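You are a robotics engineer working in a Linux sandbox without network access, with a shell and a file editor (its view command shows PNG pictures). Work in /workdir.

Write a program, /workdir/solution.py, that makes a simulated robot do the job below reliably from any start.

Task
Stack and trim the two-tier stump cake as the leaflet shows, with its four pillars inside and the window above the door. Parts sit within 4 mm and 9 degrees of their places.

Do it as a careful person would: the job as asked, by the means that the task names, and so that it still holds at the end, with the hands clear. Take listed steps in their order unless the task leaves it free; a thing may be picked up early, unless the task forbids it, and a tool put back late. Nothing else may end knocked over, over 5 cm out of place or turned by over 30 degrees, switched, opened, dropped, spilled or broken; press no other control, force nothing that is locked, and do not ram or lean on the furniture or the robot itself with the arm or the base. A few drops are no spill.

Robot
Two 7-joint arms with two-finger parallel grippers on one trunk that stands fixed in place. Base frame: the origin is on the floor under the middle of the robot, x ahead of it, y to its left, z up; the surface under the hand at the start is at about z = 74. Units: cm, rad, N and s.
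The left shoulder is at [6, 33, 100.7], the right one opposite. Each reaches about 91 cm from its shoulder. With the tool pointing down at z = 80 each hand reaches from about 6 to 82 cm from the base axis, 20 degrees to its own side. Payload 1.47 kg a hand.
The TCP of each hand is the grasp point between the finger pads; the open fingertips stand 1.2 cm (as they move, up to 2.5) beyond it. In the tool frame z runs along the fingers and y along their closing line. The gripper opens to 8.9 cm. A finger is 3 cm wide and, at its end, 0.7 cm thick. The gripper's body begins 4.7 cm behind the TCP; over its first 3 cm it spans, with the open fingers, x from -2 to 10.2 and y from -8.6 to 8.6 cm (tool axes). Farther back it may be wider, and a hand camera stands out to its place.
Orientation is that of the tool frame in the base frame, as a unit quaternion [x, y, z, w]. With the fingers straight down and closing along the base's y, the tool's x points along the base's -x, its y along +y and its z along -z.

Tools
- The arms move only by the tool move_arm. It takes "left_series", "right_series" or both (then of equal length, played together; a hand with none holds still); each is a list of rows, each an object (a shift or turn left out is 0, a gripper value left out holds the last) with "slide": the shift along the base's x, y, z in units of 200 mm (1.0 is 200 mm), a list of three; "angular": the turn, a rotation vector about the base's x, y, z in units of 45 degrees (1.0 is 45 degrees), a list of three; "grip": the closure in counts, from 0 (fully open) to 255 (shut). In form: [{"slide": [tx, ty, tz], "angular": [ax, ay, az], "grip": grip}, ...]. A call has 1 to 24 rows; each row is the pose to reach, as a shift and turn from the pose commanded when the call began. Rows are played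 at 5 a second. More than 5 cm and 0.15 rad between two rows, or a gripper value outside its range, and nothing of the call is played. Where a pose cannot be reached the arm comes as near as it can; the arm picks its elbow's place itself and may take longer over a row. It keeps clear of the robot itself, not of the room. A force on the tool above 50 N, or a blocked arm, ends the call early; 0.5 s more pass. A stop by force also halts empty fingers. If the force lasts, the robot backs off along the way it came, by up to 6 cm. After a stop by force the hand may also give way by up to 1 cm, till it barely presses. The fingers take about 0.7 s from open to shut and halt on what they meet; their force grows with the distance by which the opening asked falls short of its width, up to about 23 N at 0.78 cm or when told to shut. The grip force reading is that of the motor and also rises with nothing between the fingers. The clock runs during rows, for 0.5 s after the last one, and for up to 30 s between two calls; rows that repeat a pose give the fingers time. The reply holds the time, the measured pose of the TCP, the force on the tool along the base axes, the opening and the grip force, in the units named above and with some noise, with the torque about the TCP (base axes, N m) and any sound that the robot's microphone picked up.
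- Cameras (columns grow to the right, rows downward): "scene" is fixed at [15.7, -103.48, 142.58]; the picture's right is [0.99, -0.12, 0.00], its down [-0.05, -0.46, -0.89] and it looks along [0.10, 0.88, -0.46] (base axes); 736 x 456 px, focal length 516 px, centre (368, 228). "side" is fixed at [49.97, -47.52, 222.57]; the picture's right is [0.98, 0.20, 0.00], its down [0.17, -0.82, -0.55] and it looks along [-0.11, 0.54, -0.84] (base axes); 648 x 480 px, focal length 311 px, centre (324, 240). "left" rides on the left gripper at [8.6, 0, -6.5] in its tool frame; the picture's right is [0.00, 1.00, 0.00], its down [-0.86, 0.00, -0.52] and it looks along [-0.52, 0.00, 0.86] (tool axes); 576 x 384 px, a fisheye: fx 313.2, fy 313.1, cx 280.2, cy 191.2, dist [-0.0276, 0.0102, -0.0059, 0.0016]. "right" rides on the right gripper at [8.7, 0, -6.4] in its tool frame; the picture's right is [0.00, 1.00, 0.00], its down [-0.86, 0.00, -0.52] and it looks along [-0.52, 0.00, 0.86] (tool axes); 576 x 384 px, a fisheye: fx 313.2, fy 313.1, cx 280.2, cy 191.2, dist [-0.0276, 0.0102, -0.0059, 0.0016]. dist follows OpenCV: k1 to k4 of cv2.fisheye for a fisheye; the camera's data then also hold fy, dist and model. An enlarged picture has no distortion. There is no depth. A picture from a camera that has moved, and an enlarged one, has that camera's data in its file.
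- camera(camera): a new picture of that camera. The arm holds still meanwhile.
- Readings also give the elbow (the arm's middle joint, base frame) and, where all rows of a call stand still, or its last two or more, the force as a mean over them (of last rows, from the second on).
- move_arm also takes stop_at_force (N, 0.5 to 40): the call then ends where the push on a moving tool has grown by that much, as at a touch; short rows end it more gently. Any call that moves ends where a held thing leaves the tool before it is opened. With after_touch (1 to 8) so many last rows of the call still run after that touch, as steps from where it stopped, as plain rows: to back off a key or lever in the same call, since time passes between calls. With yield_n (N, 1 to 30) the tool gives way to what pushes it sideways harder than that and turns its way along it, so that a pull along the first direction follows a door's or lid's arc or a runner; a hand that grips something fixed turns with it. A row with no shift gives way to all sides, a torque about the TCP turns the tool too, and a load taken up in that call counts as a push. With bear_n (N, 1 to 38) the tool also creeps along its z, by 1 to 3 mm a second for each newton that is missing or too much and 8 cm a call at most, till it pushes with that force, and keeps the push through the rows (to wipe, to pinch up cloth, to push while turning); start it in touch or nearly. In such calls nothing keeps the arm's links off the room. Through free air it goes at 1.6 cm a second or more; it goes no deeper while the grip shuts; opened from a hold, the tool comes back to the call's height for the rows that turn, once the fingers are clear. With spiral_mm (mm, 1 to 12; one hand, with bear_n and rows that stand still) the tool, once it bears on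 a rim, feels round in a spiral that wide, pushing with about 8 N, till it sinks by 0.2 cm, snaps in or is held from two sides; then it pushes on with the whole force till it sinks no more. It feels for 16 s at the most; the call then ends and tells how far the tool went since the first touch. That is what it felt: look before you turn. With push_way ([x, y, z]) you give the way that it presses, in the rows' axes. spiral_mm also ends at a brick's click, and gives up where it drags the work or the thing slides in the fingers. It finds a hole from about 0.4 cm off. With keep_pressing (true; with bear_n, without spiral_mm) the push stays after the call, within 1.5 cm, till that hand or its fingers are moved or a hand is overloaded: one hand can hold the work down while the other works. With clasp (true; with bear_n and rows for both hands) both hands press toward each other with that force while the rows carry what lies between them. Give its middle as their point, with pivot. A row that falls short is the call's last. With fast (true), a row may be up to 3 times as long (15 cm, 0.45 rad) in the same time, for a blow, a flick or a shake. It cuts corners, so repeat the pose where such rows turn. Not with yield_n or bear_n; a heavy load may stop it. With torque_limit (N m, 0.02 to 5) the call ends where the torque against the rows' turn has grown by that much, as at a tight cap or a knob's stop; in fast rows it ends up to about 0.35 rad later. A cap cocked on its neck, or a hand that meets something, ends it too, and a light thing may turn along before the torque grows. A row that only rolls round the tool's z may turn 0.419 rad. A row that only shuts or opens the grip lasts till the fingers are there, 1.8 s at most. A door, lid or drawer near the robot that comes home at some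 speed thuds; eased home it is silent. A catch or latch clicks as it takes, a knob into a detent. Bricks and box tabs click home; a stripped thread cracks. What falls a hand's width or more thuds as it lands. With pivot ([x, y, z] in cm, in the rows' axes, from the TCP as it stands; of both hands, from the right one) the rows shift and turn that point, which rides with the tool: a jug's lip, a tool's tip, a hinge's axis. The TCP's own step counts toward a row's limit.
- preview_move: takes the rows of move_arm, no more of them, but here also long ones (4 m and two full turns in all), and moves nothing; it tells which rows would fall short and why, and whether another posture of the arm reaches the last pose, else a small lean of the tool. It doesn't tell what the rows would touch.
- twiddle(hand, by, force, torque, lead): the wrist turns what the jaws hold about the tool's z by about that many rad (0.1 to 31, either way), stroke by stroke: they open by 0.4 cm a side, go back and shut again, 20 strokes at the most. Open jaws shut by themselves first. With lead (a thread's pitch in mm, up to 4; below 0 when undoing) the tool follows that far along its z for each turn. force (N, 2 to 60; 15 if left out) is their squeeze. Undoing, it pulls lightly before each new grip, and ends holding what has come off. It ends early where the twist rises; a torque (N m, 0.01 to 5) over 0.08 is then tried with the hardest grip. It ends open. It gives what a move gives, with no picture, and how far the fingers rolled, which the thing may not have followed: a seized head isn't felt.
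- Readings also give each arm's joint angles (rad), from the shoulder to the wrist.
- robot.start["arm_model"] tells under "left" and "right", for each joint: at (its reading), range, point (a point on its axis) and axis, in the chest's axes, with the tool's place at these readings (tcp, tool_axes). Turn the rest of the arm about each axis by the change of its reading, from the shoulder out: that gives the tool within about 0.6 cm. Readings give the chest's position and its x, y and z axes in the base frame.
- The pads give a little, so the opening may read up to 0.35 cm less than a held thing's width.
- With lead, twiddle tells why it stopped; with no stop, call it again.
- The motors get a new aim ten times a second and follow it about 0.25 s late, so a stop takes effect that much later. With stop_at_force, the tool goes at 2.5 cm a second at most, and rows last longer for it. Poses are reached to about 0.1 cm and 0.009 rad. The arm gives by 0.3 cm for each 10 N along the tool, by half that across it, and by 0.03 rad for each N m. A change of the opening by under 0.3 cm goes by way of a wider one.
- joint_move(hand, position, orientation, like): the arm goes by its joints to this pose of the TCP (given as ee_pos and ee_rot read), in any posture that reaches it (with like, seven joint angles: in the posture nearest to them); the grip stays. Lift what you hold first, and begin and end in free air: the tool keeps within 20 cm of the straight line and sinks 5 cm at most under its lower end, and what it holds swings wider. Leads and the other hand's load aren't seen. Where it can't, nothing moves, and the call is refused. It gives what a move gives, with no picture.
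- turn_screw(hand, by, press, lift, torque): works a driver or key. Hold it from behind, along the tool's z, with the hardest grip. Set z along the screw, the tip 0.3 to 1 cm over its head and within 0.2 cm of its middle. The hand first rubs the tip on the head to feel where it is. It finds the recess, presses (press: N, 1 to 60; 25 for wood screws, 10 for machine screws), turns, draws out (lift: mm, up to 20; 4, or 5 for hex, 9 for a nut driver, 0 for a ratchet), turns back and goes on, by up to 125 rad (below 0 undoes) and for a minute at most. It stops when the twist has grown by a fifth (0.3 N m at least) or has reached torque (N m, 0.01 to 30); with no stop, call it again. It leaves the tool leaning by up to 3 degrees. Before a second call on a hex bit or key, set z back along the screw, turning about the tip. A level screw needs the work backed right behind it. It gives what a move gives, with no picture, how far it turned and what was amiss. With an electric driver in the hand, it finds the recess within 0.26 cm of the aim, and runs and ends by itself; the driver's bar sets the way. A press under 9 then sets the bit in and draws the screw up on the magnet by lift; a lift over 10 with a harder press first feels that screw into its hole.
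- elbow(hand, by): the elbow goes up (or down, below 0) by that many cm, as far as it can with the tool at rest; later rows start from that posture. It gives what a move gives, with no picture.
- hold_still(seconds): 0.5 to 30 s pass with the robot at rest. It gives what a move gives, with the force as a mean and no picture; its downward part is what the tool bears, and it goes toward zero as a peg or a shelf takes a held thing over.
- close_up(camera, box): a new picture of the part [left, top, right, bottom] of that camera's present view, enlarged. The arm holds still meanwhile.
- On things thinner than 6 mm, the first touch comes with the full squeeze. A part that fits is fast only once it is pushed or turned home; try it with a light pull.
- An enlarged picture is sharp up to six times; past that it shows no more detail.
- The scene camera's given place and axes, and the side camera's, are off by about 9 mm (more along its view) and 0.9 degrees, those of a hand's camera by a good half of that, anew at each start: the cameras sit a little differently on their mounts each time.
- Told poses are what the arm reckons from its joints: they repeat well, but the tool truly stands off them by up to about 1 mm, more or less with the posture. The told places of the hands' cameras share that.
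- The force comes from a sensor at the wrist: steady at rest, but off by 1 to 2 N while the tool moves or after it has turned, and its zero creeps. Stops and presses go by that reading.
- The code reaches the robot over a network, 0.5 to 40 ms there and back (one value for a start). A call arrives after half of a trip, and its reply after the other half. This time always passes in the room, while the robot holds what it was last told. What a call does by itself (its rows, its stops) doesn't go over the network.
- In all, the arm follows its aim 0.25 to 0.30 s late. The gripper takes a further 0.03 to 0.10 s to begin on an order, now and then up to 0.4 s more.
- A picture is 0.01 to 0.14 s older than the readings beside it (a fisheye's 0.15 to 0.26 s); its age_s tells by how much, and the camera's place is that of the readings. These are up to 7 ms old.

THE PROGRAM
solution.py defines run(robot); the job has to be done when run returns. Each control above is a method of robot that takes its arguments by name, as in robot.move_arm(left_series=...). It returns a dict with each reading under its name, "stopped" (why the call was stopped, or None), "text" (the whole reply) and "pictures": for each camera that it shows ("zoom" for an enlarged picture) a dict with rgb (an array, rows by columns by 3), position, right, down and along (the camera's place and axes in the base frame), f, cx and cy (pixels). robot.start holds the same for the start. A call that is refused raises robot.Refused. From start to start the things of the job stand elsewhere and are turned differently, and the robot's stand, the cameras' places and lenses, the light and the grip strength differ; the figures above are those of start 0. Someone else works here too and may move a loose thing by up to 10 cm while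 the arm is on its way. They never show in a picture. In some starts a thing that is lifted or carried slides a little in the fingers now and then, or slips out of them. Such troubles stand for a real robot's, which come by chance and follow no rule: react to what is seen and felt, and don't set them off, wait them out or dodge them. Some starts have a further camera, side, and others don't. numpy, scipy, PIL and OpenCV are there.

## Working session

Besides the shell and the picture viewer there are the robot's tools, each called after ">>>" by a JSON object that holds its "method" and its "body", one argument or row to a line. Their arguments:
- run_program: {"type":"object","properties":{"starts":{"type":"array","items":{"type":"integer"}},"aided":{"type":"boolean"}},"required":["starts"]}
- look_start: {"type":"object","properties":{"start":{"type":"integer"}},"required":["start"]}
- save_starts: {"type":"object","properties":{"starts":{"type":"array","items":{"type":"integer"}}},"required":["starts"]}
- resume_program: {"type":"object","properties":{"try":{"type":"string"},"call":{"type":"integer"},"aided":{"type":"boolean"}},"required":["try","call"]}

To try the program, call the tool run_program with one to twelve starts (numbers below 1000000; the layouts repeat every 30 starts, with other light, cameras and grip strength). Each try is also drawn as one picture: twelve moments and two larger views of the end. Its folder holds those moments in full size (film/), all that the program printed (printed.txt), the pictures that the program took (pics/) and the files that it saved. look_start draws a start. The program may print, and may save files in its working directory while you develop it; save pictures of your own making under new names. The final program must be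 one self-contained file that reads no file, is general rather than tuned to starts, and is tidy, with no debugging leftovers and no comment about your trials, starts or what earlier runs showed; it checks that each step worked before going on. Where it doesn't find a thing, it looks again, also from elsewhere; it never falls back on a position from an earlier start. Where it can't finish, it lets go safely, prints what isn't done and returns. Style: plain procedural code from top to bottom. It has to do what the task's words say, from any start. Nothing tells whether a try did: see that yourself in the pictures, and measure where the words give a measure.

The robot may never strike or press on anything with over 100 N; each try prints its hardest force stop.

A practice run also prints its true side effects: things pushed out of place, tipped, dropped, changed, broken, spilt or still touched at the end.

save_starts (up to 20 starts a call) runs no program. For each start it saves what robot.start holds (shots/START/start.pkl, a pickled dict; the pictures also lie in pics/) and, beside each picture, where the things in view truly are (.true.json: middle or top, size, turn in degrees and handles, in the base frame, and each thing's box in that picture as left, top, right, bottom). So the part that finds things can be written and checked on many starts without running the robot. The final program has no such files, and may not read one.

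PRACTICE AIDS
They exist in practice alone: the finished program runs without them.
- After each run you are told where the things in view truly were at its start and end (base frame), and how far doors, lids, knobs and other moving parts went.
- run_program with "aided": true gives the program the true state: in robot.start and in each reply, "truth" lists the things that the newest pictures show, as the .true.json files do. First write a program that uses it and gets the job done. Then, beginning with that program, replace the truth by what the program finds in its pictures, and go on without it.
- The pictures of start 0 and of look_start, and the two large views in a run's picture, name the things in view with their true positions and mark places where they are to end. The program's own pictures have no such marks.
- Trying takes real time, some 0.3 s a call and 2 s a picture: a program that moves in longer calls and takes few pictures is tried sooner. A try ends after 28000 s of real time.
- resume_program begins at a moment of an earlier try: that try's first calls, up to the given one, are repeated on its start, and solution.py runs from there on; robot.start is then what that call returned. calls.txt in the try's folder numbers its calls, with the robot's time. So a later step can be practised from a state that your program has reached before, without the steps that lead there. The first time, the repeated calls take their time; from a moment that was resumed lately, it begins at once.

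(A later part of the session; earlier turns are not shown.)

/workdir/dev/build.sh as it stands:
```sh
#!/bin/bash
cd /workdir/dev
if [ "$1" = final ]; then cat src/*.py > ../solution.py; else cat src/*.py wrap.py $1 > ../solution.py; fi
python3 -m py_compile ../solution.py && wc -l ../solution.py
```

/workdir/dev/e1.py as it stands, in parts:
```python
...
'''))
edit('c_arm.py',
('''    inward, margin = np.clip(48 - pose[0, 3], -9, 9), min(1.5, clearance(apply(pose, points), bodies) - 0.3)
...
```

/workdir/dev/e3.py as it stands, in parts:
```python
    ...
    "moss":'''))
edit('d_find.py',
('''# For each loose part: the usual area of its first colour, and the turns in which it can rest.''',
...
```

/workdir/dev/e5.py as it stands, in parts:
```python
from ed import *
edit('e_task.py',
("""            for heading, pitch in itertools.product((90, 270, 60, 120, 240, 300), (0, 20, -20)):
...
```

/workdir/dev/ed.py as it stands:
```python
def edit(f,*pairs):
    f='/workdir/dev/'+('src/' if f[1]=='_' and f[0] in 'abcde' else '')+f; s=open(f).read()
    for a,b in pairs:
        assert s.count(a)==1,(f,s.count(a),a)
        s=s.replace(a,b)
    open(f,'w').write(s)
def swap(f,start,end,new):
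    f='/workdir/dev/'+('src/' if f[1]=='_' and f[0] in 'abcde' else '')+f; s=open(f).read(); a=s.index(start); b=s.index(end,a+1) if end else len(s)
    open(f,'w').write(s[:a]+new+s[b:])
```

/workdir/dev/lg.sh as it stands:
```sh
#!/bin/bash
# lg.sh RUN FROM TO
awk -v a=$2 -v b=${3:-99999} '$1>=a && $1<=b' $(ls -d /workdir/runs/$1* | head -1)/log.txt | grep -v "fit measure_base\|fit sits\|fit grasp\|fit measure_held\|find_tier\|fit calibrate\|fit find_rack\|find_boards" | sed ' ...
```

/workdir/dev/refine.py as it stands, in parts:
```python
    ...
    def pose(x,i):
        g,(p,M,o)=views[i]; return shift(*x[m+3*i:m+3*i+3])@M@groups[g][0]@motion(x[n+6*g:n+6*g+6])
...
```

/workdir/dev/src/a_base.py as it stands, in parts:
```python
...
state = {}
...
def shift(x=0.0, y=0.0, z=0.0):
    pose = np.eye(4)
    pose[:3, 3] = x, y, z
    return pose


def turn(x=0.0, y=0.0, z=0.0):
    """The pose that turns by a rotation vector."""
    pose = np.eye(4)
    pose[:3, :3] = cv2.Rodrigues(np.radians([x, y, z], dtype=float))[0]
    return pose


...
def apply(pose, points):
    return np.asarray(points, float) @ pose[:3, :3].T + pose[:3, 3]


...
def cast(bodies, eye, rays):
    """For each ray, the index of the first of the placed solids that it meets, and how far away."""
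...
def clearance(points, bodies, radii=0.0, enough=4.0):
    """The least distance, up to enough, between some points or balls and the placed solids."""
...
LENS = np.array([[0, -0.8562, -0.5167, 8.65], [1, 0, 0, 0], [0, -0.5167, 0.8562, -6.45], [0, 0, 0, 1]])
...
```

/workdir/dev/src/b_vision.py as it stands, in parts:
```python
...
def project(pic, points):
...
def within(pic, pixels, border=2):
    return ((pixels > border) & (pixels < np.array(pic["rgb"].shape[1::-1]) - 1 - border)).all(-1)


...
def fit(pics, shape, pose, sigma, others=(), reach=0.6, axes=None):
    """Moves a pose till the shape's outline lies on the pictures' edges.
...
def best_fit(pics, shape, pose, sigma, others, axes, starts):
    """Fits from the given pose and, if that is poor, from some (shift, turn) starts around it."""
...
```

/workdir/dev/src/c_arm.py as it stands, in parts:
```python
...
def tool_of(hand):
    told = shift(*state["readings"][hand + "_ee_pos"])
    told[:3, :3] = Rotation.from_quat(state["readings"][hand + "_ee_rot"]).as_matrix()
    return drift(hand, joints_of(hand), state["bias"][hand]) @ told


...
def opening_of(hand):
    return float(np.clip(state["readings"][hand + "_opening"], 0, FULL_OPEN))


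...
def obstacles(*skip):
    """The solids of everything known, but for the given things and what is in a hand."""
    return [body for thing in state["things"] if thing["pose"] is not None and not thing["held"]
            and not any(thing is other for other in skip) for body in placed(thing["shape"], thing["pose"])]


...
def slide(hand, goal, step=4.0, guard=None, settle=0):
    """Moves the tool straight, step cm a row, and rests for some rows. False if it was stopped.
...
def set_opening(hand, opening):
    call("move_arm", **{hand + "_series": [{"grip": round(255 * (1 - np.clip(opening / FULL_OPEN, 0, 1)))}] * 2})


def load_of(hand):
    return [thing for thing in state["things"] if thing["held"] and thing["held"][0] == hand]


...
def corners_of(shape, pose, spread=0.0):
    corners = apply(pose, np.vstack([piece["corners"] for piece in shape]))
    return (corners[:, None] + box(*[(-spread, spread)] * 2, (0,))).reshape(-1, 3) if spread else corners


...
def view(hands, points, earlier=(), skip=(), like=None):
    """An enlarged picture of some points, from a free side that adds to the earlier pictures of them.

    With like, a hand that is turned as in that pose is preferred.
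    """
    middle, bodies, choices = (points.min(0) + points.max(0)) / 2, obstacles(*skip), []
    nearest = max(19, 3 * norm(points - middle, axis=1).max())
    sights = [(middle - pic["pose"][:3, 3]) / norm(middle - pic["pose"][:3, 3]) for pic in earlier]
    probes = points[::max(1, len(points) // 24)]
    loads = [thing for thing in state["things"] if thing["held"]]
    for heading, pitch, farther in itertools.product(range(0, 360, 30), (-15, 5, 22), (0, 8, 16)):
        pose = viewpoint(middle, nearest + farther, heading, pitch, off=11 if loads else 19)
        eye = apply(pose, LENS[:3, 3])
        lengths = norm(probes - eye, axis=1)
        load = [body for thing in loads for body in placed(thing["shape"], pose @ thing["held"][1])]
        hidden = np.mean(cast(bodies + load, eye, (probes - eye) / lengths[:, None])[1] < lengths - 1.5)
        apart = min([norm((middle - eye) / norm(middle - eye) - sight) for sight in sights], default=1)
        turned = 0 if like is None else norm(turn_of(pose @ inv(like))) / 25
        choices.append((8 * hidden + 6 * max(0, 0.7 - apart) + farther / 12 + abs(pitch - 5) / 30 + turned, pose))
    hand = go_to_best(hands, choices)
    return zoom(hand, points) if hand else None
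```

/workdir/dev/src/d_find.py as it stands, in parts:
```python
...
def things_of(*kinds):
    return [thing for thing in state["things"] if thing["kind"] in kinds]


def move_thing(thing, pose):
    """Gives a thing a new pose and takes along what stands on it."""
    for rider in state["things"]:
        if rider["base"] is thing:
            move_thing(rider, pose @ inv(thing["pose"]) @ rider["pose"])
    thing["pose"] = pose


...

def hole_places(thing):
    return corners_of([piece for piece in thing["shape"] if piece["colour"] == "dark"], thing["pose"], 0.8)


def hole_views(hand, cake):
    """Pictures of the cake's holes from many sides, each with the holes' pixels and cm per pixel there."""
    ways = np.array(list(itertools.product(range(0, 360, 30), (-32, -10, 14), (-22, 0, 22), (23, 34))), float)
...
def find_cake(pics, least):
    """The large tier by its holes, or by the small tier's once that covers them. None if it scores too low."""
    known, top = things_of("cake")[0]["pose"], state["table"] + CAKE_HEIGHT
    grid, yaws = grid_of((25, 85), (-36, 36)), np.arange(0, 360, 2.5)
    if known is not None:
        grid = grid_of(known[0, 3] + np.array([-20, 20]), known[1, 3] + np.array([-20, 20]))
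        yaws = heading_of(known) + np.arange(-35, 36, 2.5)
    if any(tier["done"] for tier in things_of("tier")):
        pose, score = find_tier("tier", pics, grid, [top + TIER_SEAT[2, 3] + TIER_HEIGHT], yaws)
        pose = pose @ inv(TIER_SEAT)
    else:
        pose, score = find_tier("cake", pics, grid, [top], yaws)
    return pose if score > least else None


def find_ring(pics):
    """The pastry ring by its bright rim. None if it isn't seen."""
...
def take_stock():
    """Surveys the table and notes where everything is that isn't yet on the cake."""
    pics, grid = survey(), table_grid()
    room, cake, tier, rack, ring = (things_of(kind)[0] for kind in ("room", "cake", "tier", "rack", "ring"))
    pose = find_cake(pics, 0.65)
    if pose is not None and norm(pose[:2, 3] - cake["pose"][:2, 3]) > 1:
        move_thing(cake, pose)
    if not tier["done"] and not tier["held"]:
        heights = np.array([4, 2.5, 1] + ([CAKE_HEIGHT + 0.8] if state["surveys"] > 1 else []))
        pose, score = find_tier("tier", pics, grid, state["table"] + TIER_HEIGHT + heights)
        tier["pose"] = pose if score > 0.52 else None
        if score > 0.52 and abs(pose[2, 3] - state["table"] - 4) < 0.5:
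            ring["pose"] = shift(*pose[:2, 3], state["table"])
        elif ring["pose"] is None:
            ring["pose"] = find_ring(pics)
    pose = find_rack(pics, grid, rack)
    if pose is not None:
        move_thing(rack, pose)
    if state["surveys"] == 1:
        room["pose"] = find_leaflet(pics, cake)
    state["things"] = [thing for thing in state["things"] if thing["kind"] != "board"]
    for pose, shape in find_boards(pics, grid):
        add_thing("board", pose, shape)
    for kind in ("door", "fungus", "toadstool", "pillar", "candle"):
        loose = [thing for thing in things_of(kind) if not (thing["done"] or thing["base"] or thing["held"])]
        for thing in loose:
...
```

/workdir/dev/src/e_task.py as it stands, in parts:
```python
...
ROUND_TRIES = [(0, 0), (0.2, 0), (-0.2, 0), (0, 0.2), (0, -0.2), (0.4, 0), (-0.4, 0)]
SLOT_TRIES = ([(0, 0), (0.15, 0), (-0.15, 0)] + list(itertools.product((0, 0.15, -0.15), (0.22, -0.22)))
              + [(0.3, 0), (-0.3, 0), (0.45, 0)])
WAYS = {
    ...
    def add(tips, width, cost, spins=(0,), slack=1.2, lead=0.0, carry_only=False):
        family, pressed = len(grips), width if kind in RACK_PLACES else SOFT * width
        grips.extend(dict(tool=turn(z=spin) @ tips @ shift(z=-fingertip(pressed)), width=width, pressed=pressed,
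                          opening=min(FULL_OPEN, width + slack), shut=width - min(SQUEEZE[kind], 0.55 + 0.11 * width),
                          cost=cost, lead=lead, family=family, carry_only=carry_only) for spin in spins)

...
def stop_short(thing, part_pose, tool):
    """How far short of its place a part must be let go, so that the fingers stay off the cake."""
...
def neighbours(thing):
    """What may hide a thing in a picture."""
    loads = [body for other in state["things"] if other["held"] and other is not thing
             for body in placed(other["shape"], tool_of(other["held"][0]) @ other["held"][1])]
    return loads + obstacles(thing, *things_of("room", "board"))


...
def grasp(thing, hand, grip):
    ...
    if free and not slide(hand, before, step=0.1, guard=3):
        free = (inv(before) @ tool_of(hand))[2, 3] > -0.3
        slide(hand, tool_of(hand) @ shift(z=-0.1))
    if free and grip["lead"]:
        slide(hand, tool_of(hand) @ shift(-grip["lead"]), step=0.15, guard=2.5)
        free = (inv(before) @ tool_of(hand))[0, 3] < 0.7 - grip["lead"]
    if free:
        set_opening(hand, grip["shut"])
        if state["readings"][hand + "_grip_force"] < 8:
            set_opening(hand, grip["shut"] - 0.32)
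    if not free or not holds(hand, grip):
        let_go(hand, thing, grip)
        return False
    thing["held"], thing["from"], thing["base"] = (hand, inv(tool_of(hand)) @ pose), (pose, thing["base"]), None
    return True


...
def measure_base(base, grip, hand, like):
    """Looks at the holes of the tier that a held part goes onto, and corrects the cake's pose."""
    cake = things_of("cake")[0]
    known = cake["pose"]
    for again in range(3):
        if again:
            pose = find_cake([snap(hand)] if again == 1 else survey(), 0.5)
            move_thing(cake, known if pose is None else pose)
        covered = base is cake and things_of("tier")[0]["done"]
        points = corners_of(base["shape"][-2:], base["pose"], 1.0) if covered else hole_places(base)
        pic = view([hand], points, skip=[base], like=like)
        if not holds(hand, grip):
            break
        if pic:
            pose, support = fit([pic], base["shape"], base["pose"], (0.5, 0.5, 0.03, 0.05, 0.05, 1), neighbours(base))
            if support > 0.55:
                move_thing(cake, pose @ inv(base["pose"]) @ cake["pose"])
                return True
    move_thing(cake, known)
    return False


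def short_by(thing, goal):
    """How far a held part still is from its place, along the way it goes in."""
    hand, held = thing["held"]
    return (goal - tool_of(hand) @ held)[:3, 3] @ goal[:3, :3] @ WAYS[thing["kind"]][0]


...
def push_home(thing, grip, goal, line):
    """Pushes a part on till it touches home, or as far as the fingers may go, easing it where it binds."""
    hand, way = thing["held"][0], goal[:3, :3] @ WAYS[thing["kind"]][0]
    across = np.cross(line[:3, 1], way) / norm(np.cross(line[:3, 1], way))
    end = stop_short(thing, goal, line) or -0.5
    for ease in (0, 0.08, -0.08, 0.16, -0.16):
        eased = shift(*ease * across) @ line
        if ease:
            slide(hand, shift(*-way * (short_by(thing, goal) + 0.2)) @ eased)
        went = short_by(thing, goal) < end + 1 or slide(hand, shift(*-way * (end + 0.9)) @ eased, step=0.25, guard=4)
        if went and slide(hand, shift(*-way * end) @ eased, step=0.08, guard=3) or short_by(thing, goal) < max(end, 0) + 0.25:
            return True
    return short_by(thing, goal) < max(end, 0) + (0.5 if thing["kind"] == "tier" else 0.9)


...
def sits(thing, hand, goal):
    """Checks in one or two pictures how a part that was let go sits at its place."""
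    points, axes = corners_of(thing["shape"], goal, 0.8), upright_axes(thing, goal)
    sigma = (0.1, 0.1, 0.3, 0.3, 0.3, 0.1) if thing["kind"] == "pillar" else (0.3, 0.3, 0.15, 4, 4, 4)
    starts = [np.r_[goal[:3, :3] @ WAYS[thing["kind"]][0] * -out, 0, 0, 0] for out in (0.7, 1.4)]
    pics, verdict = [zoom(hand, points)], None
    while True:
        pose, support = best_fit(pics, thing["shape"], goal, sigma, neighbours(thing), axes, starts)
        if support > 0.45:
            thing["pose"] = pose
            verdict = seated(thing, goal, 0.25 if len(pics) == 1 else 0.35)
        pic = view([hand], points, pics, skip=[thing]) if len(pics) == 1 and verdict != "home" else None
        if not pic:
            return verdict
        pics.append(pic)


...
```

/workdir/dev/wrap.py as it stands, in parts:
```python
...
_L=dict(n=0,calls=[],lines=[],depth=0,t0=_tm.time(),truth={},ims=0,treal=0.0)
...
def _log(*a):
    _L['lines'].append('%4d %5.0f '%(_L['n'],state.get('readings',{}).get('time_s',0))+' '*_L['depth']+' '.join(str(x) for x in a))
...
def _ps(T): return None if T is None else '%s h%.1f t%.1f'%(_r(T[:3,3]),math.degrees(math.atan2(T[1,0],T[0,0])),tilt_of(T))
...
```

```bash
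cd /workdir/dev; ./lg.sh 020_start45 505 600 | cut -c1-150 | head -50
```

```text
 505 819 recognise -> toadstool [28.06, 26.39, 74.81] h-57.8 t74.8 0.83 n2
 505 819 plan_for -> right fam192 c5.4 final True w4.4 pick [26.87, 28.27, 77.23] h-57.8 t178.2 put [39.49, -0.12, 87.03] h-175.1 t107.0
 513 834 grasp -> True open 2.96 gf 14.5 at [28.12, 26.39, 74.81] h-57.8 t74.8 ERR [0.14, 0.04, 0.05] yaw -58/-149 tilt 75/73
 548 881 measure_base -> False ERR [-0.01, 0.0, 0.04] yaw -85/-85 tilt 0/0
 548 881 insert -> FALSE
 548 881 set_down [28.12, 26.39, 74.81] h-57.8 t74.8
 552 892 measure_held -> True ERR [0.15, 0.05, 0.05] yaw -57/-149 tilt 75/73
 554 897 stop touch 2.5 [26.87, 28.23, 77.22] F [-0.1, -0.1, 0.3]
 568 915 recognise -> toadstool [28.14, 26.52, 74.8] h-59.5 t72.0 0.87 n2
 568 915 plan_for -> left fam144 c6.4 final True w4.4 pick [27.28, 28.86, 77.32] h-52.5 t163.0 put [39.56, 0.33, 87.36] h169.9 t118.0
 576 932 grasp -> True open 2.92 gf 13.3 at [28.12, 26.48, 74.79] h-59.5 t71.9 ERR [0.08, 0.03, 0.08] yaw -59/-149 tilt 72/73
 581 941 measure_base -> True ERR [-0.03, -0.03, 0.03] yaw -85/-85 tilt 0/0
 584 945 measure_held -> True ERR [0.08, 0.09, -0.03] yaw 155/65 tilt 0/1
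 587 950 feel_in -> in at [0.09, 0.01, 1.52, -0.0, -0.1, 0.1]
 589 954 stop touch 3 [39.56, 0.22, 87.49] F [0.2, -0.1, 0.2]
 589 954 push_home -> True end [-0.02, 0.04, 0.05, -0.1, -0.1, -0.0]
 592 957 sits -> home [-0.07, 0.04, 0.01, -0.3, 1.6, 0.3] ERR [0.13, 0.04, 0.06] yaw 155/65 tilt 2/0
 592 957 fit_part === candle
 592 957 plan_for -> left fam0 c0.0 final True w2.1 pick [49.05, 41.18, 81.95] h-127.5 t180.0 put [47.07, 5.54, 96.25] h-175.3 t179.9
```

```bash
cd /workdir/dev; awk '$1>=513 && $1<=548' ../runs/020_start45/log.txt | sed 's/  */ /g' | cut -c1-140; python3 - <<'EOF'
import cv2,numpy as np,glob
fs=[f for f in sorted(glob.glob('../runs/020_start45/f05*measure_base*.jpg'))]; print(fs)
cv2.imwrite('../pics/m1.png',np.hstack([cv2.resize(cv2.imread(f),(420,420)) for f in fs[:4]]))
EOF
```

```text
 513 834 grasp -> True open 2.96 gf 14.5 at [28.12, 26.39, 74.81] h-57.8 t74.8 ERR [0.14, 0.04, 0.05] yaw -58/-149 tilt 75/73
 518 841 fit measure_base [-0.02, 0.0, -0.0, 0.0, 0.0, -0.0] sup 0.30
 519 841 find_tier -> tier [48.4, 5.7, 84.33] h-90.1 t0.0 0.83
 521 842 fit measure_base [-0.05, -0.26, 0.0, -0.0, -0.0, -0.1] sup 0.10
 542 869 find_tier -> tier [48.29, 5.71, 84.33] h-90.1 t0.0 0.74
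 548 881 fit measure_base [0.09, -0.02, 0.0, 0.0, -0.0, 0.0] sup 0.39
 548 881 measure_base -> False ERR [-0.01, 0.0, 0.04] yaw -85/-85 tilt 0/0
 548 881 insert -> FALSE
 548 881 set_down [28.12, 26.39, 74.81] h-57.8 t74.8
['../runs/020_start45/f0518_measure_base.jpg', '../runs/020_start45/f0521_measure_base.jpg', '../runs/020_start45/f0548_measure_base.jpg', '../runs/020_start45/f0581_measure_base.jpg']
```

View /workdir/pics/m1.png

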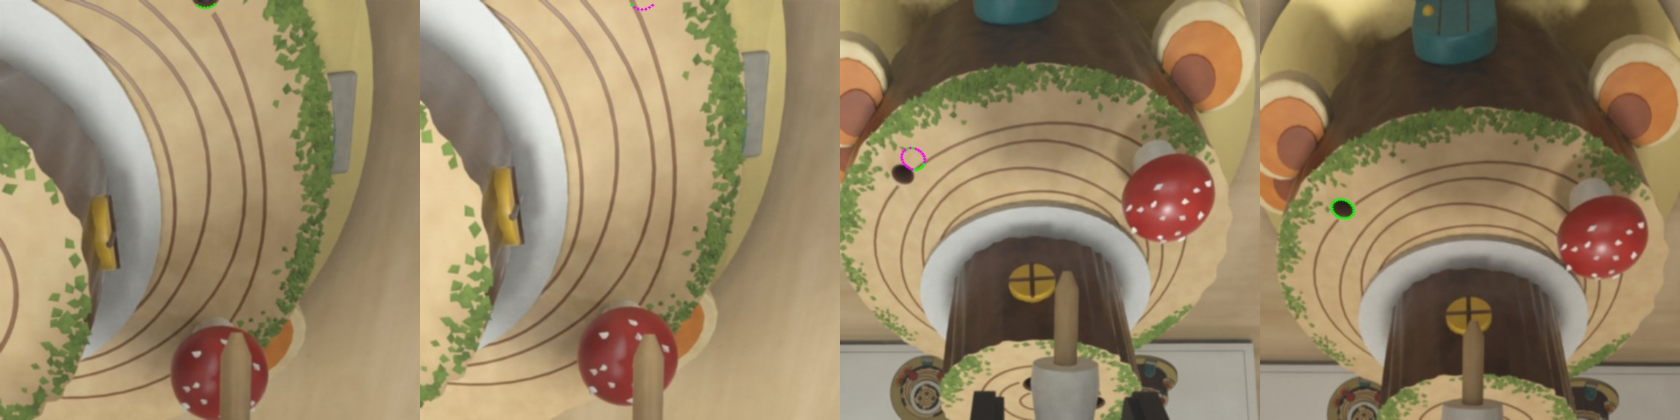

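```bash
cd /workdir/dev; cat > e6.py <<'EOF'
from ed import *
edit('c_arm.py',
("""        hidden = np.mean(cast(bodies + load, eye, (probes - eye) / lengths[:, None])[1] < lengths - 1.5)
""","""        pic = dict(state["first"][hands[0]], pose=pose @ LENS)
        hidden = np.mean((cast(bodies + load, eye, (probes - eye) / lengths[:, None])[1] < lengths - 1.5)
                         | ~within(pic, project(pic, probes), 12))
"""))
edit('d_find.py',
("""def hole_places(thing):
    return corners_of([piece for piece in thing["shape"] if piece["colour"] == "dark"], thing["pose"], 0.8)
""","""def hole_places(thing):
    \"\"\"Points around a tier's holes, but for those that something stands over.\"\"\"
    holes = [piece for piece in thing["shape"] if piece["colour"] == "dark"]
    free = [piece for piece in holes if clearance(apply(thing["pose"], [piece["middle"] + (0, 0, 1)]), obstacles(thing)) > 0]
    return corners_of(free or holes, thing["pose"], 0.8 if len(free) > 2 else 1.2)
"""),
("""    return pose if score > least else None


def find_ring""","""    if score < least:
        return None
    return pose if known is None or norm(pose[:2, 3] - known[:2, 3]) > 1 else known


def find_ring"""),
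("""    if pose is not None and norm(pose[:2, 3] - cake["pose"][:2, 3]) > 1:
        move_thing(cake, pose)""","""    if pose is not None:
        move_thing(cake, pose)"""))
edit('e_task.py',
("""SLOT_TRIES = ([(0, 0), (0.15, 0), (-0.15, 0)] + list(itertools.product((0, 0.15, -0.15), (0.22, -0.22)))
              + [(0.3, 0), (-0.3, 0), (0.45, 0)])""",
"""SLOT_TRIES = ([(up, 0) for up in (0, 0.1, -0.1, 0.2, -0.2)] + list(itertools.product((0, 0.13, -0.13), (0.22, -0.22)))
              + [(up, 0) for up in (0.3, -0.3, 0.42)])"""),
("""        if state["readings"][hand + "_grip_force"] < 8:
            set_opening(hand, grip["shut"] - 0.32)
""","""        lacking = (16 if thing["kind"] == "tier" else 12) - state["readings"][hand + "_grip_force"]
        if lacking > 2:
            set_opening(hand, grip["shut"] - min(0.32, lacking / 30))
"""),
("""        covered = base is cake and things_of("tier")[0]["done"]
        points = corners_of(base["shape"][-2:], base["pose"], 1.0) if covered else hole_places(base)
        pic = view([hand], points, skip=[base], like=like)
""","""        pic = view([hand], hole_places(base), skip=[base], like=like)
"""),
("""            pose, support = fit([pic], base["shape"], base["pose"], (0.5, 0.5, 0.03, 0.05, 0.05, 1), neighbours(base))
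""","""            pose, support = best_fit([pic], base["shape"], base["pose"], (0.5, 0.5, 0.03, 0.05, 0.05, 1 + again),
                                     neighbours(base), base["pose"], [(0, 0, 0, 0, 0, yaw) for yaw in (4, -4, 8, -8) if again])
"""),
("""    end = stop_short(thing, goal, line) or -0.5
""","""    end = stop_short(thing, goal, line) or -0.8
"""),
("""        went = short_by(thing, goal) < end + 1 or slide(hand, shift(*-way * (end + 0.9)) @ eased, step=0.25, guard=4)
        if went and slide(hand, shift(*-way * end) @ eased, step=0.08, guard=3) or short_by(thing, goal) < max(end, 0) + 0.25:
            return True
""","""        went = short_by(thing, goal) < near + 0.1 or slide(hand, shift(*-way * near) @ eased, step=0.25, guard=4)
        if went and slide(hand, shift(*-way * end) @ eased, step=0.08, guard=3):
            return thing["kind"] == "pillar"
        if short_by(thing, goal) < max(end, 0) + 0.2:
            return True
"""),
("""    for ease in (0, 0.08, -0.08, 0.16, -0.16):
""","""    near = max(end, 0) + 0.45
    for ease in (0, 0.08, -0.08, 0.16, -0.16):
"""),
("0.25 if len(pics) == 1 else 0.35","0.25 if len(pics) == 1 else 0.32"))
EOF
python3 e6.py; grep -n "def push_home" -A20 src/e_task.py; grep -h "push_home ->" ../runs/020*/log.txt | awk '{print $NF}' | wc -l; grep -h "sits -> home" ../runs/020*/log.txt | python3 -c "
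import sys,numpy as np
v=np.array([eval(l[l.index('['):l.index(']')+1]) for l in sys.stdin]); n=np.linalg.norm(v[:,:3],axis=1); print(np.sort(n)[-8:], np.abs(v[:,3:]).max(0))"
```

```text
379:def push_home(thing, grip, goal, line):
380-    """Pushes a part on till it touches home, or as far as the fingers may go, easing it where it binds."""
381-    hand, way = thing["held"][0], goal[:3, :3] @ WAYS[thing["kind"]][0]
382-    across = np.cross(line[:3, 1], way) / norm(np.cross(line[:3, 1], way))
383-    end = stop_short(thing, goal, line) or -0.8
384-    near = max(end, 0) + 0.45
385-    for ease in (0, 0.08, -0.08, 0.16, -0.16):
386-        eased = shift(*ease * across) @ line
387-        if ease:
388-            slide(hand, shift(*-way * (short_by(thing, goal) + 0.2)) @ eased)
389-        went = short_by(thing, goal) < near + 0.1 or slide(hand, shift(*-way * near) @ eased, step=0.25, guard=4)
390-        if went and slide(hand, shift(*-way * end) @ eased, step=0.08, guard=3):
391-            return thing["kind"] == "pillar"
392-        if short_by(thing, goal) < max(end, 0) + 0.2:
393-            return True
394-    return short_by(thing, goal) < max(end, 0) + (0.5 if thing["kind"] == "tier" else 0.9)
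395-
396-
397-def insert(thing, plan, base):
398-    """Carries a held part to the cake, measures both, and puts it in. False if it is still out."""
399-    hand, grip = plan["hand"], plan["grip"]
170
[0.23664319 0.23664319 0.24556058 0.24779023 0.275318   0.28513155
 0.29086079 0.29681644] [2.7 3.  1.6]
```

```bash
cd /workdir/dev; ls ../runs/020_start45 | grep -v "^f0\|^state_"; ls ../runs/020_start45/film; tail -3 ../runs/020_start45/printed.txt | cut -c1-300
```

```text
calls.pkl
calls.txt
film
film.png
fits.pkl
log.txt
pics
pics.pkl
printed.txt
solution.py
00_0s.png
01_34s.png
02_71s.png
03_122s.png
04_177s.png
05_252s.png
06_348s.png
07_482s.png
08_669s.png
09_784s.png
10_922s.png
11_1073s.png
The cake is stacked and trimmed.
calls 670 sim 1073 real 1428 robot 1295 flags 10 ['glide -> FALSE', 'free_move -> FAILED right to [40.85, 8.81, 97.85] h-90.0 t17', 'measure_base -> False ERR [-0.05, 0.04, -0.0] yaw -85/-85 ti', 'insert -> FALSE']
```

View /workdir/runs/020_start45/film.png

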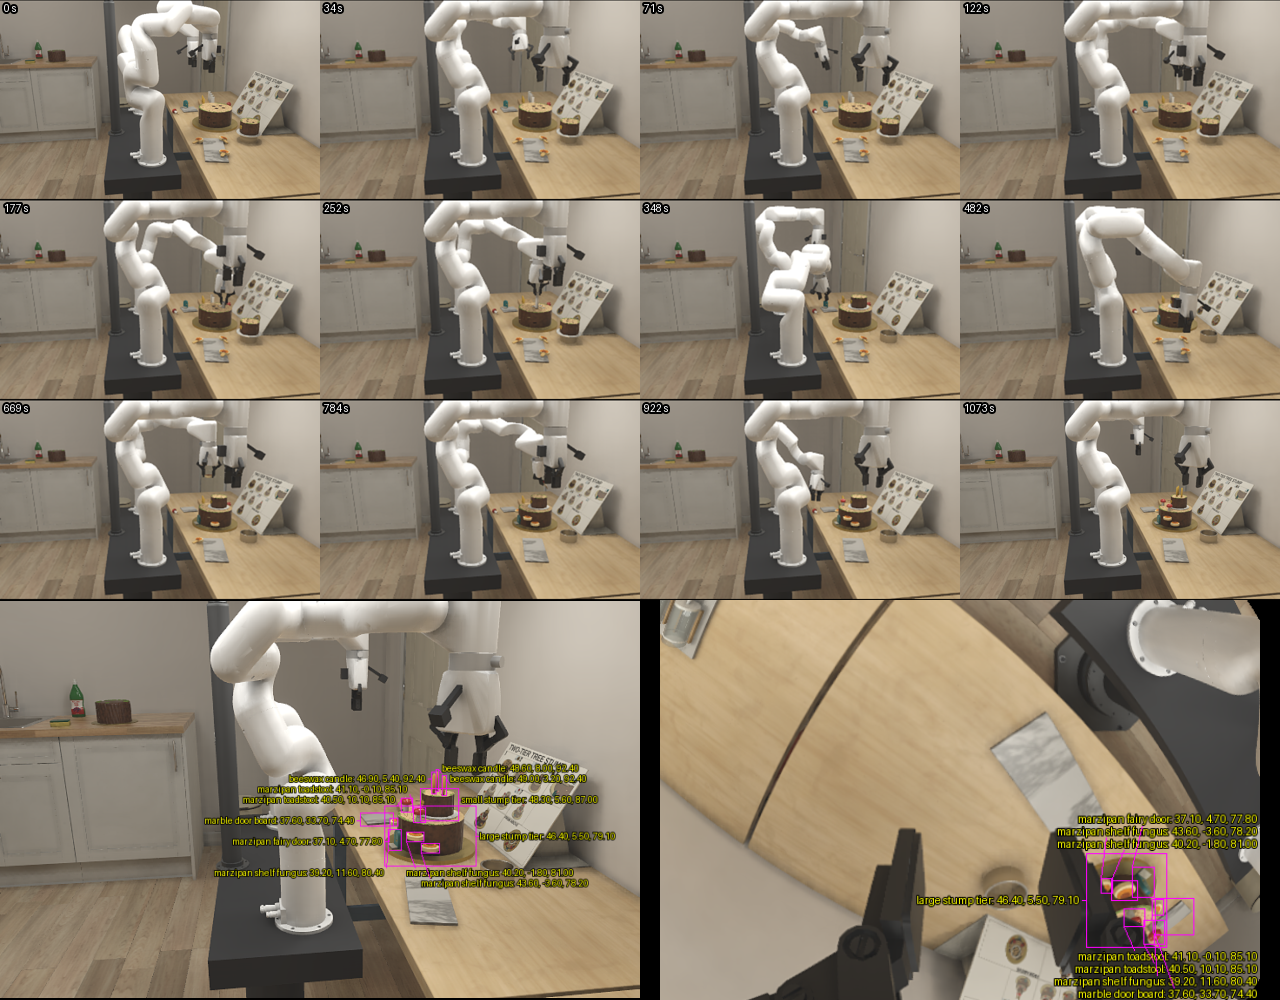

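```bash
cd /workdir/dev; cat > x_mix.py <<'EOF'
_play0=play
_DROP=set()
def play(hand,rows,**o):
    if _sys._getframe(1).f_code.co_name=='glide' and load_of(hand) and _L['step'] in _DROP:
        t=load_of(hand)[0]; k=t['kind']; _DROP.discard(_L['step'])
        n=int(_L['rng'].integers(1,min(len(rows),14)+1))
        _play0(hand,rows[:n]); w=opening_of(hand)
        set_opening(hand,min(8.88,w+1.0))
        if k=='tier': slide(hand,tool_of(hand)@shift(1.5))
        set_opening(hand,max(0.2,w-0.6))
        _log('INJECTED drop',k,_ps(tool_of(hand)@t['held'][1])); return False
    return _play0(hand,rows,**o)
_fp1=fit_part
def fit_part(kind,base,seat):
    if 'rng' not in _L: _L['rng']=np.random.default_rng(int(abs(state['robot'].start['left_ee_pos'][0])*100+state['first']['left']['rgb'].mean()*1000))
    r=_L['rng']; u=r.random()
    if u<0.3: _DROP.add(_L['step']+1)
    elif u<0.42:
        t=things_of(r.choice(['cake','tier' if kind=='tier' else 'rack']) if kind in('pillar','candle','tier') else 'cake')[0]
        a=r.uniform(0,6.28); d=r.uniform(3,8); move_thing(t,shift(d*math.cos(a),d*math.sin(a))@t['pose']@turn(z=r.uniform(-8,8))); _log('INJECTED move',t['kind'],_ps(t['pose']))
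    if not _fp1(kind,base,seat):
        if kind in('pillar','tier'): return False
        t=max((t for t in things_of(kind) if not t['done']),key=lambda t:(t['pose'] is None,len(t['misses']))); t['done']=True; print('SKIPPED',kind)
        if t['pose'] is None: t['pose']=shift(z=-100)
    return True
EOF
./build.sh x_mix.py
```

```text
1911 ../solution.py
```

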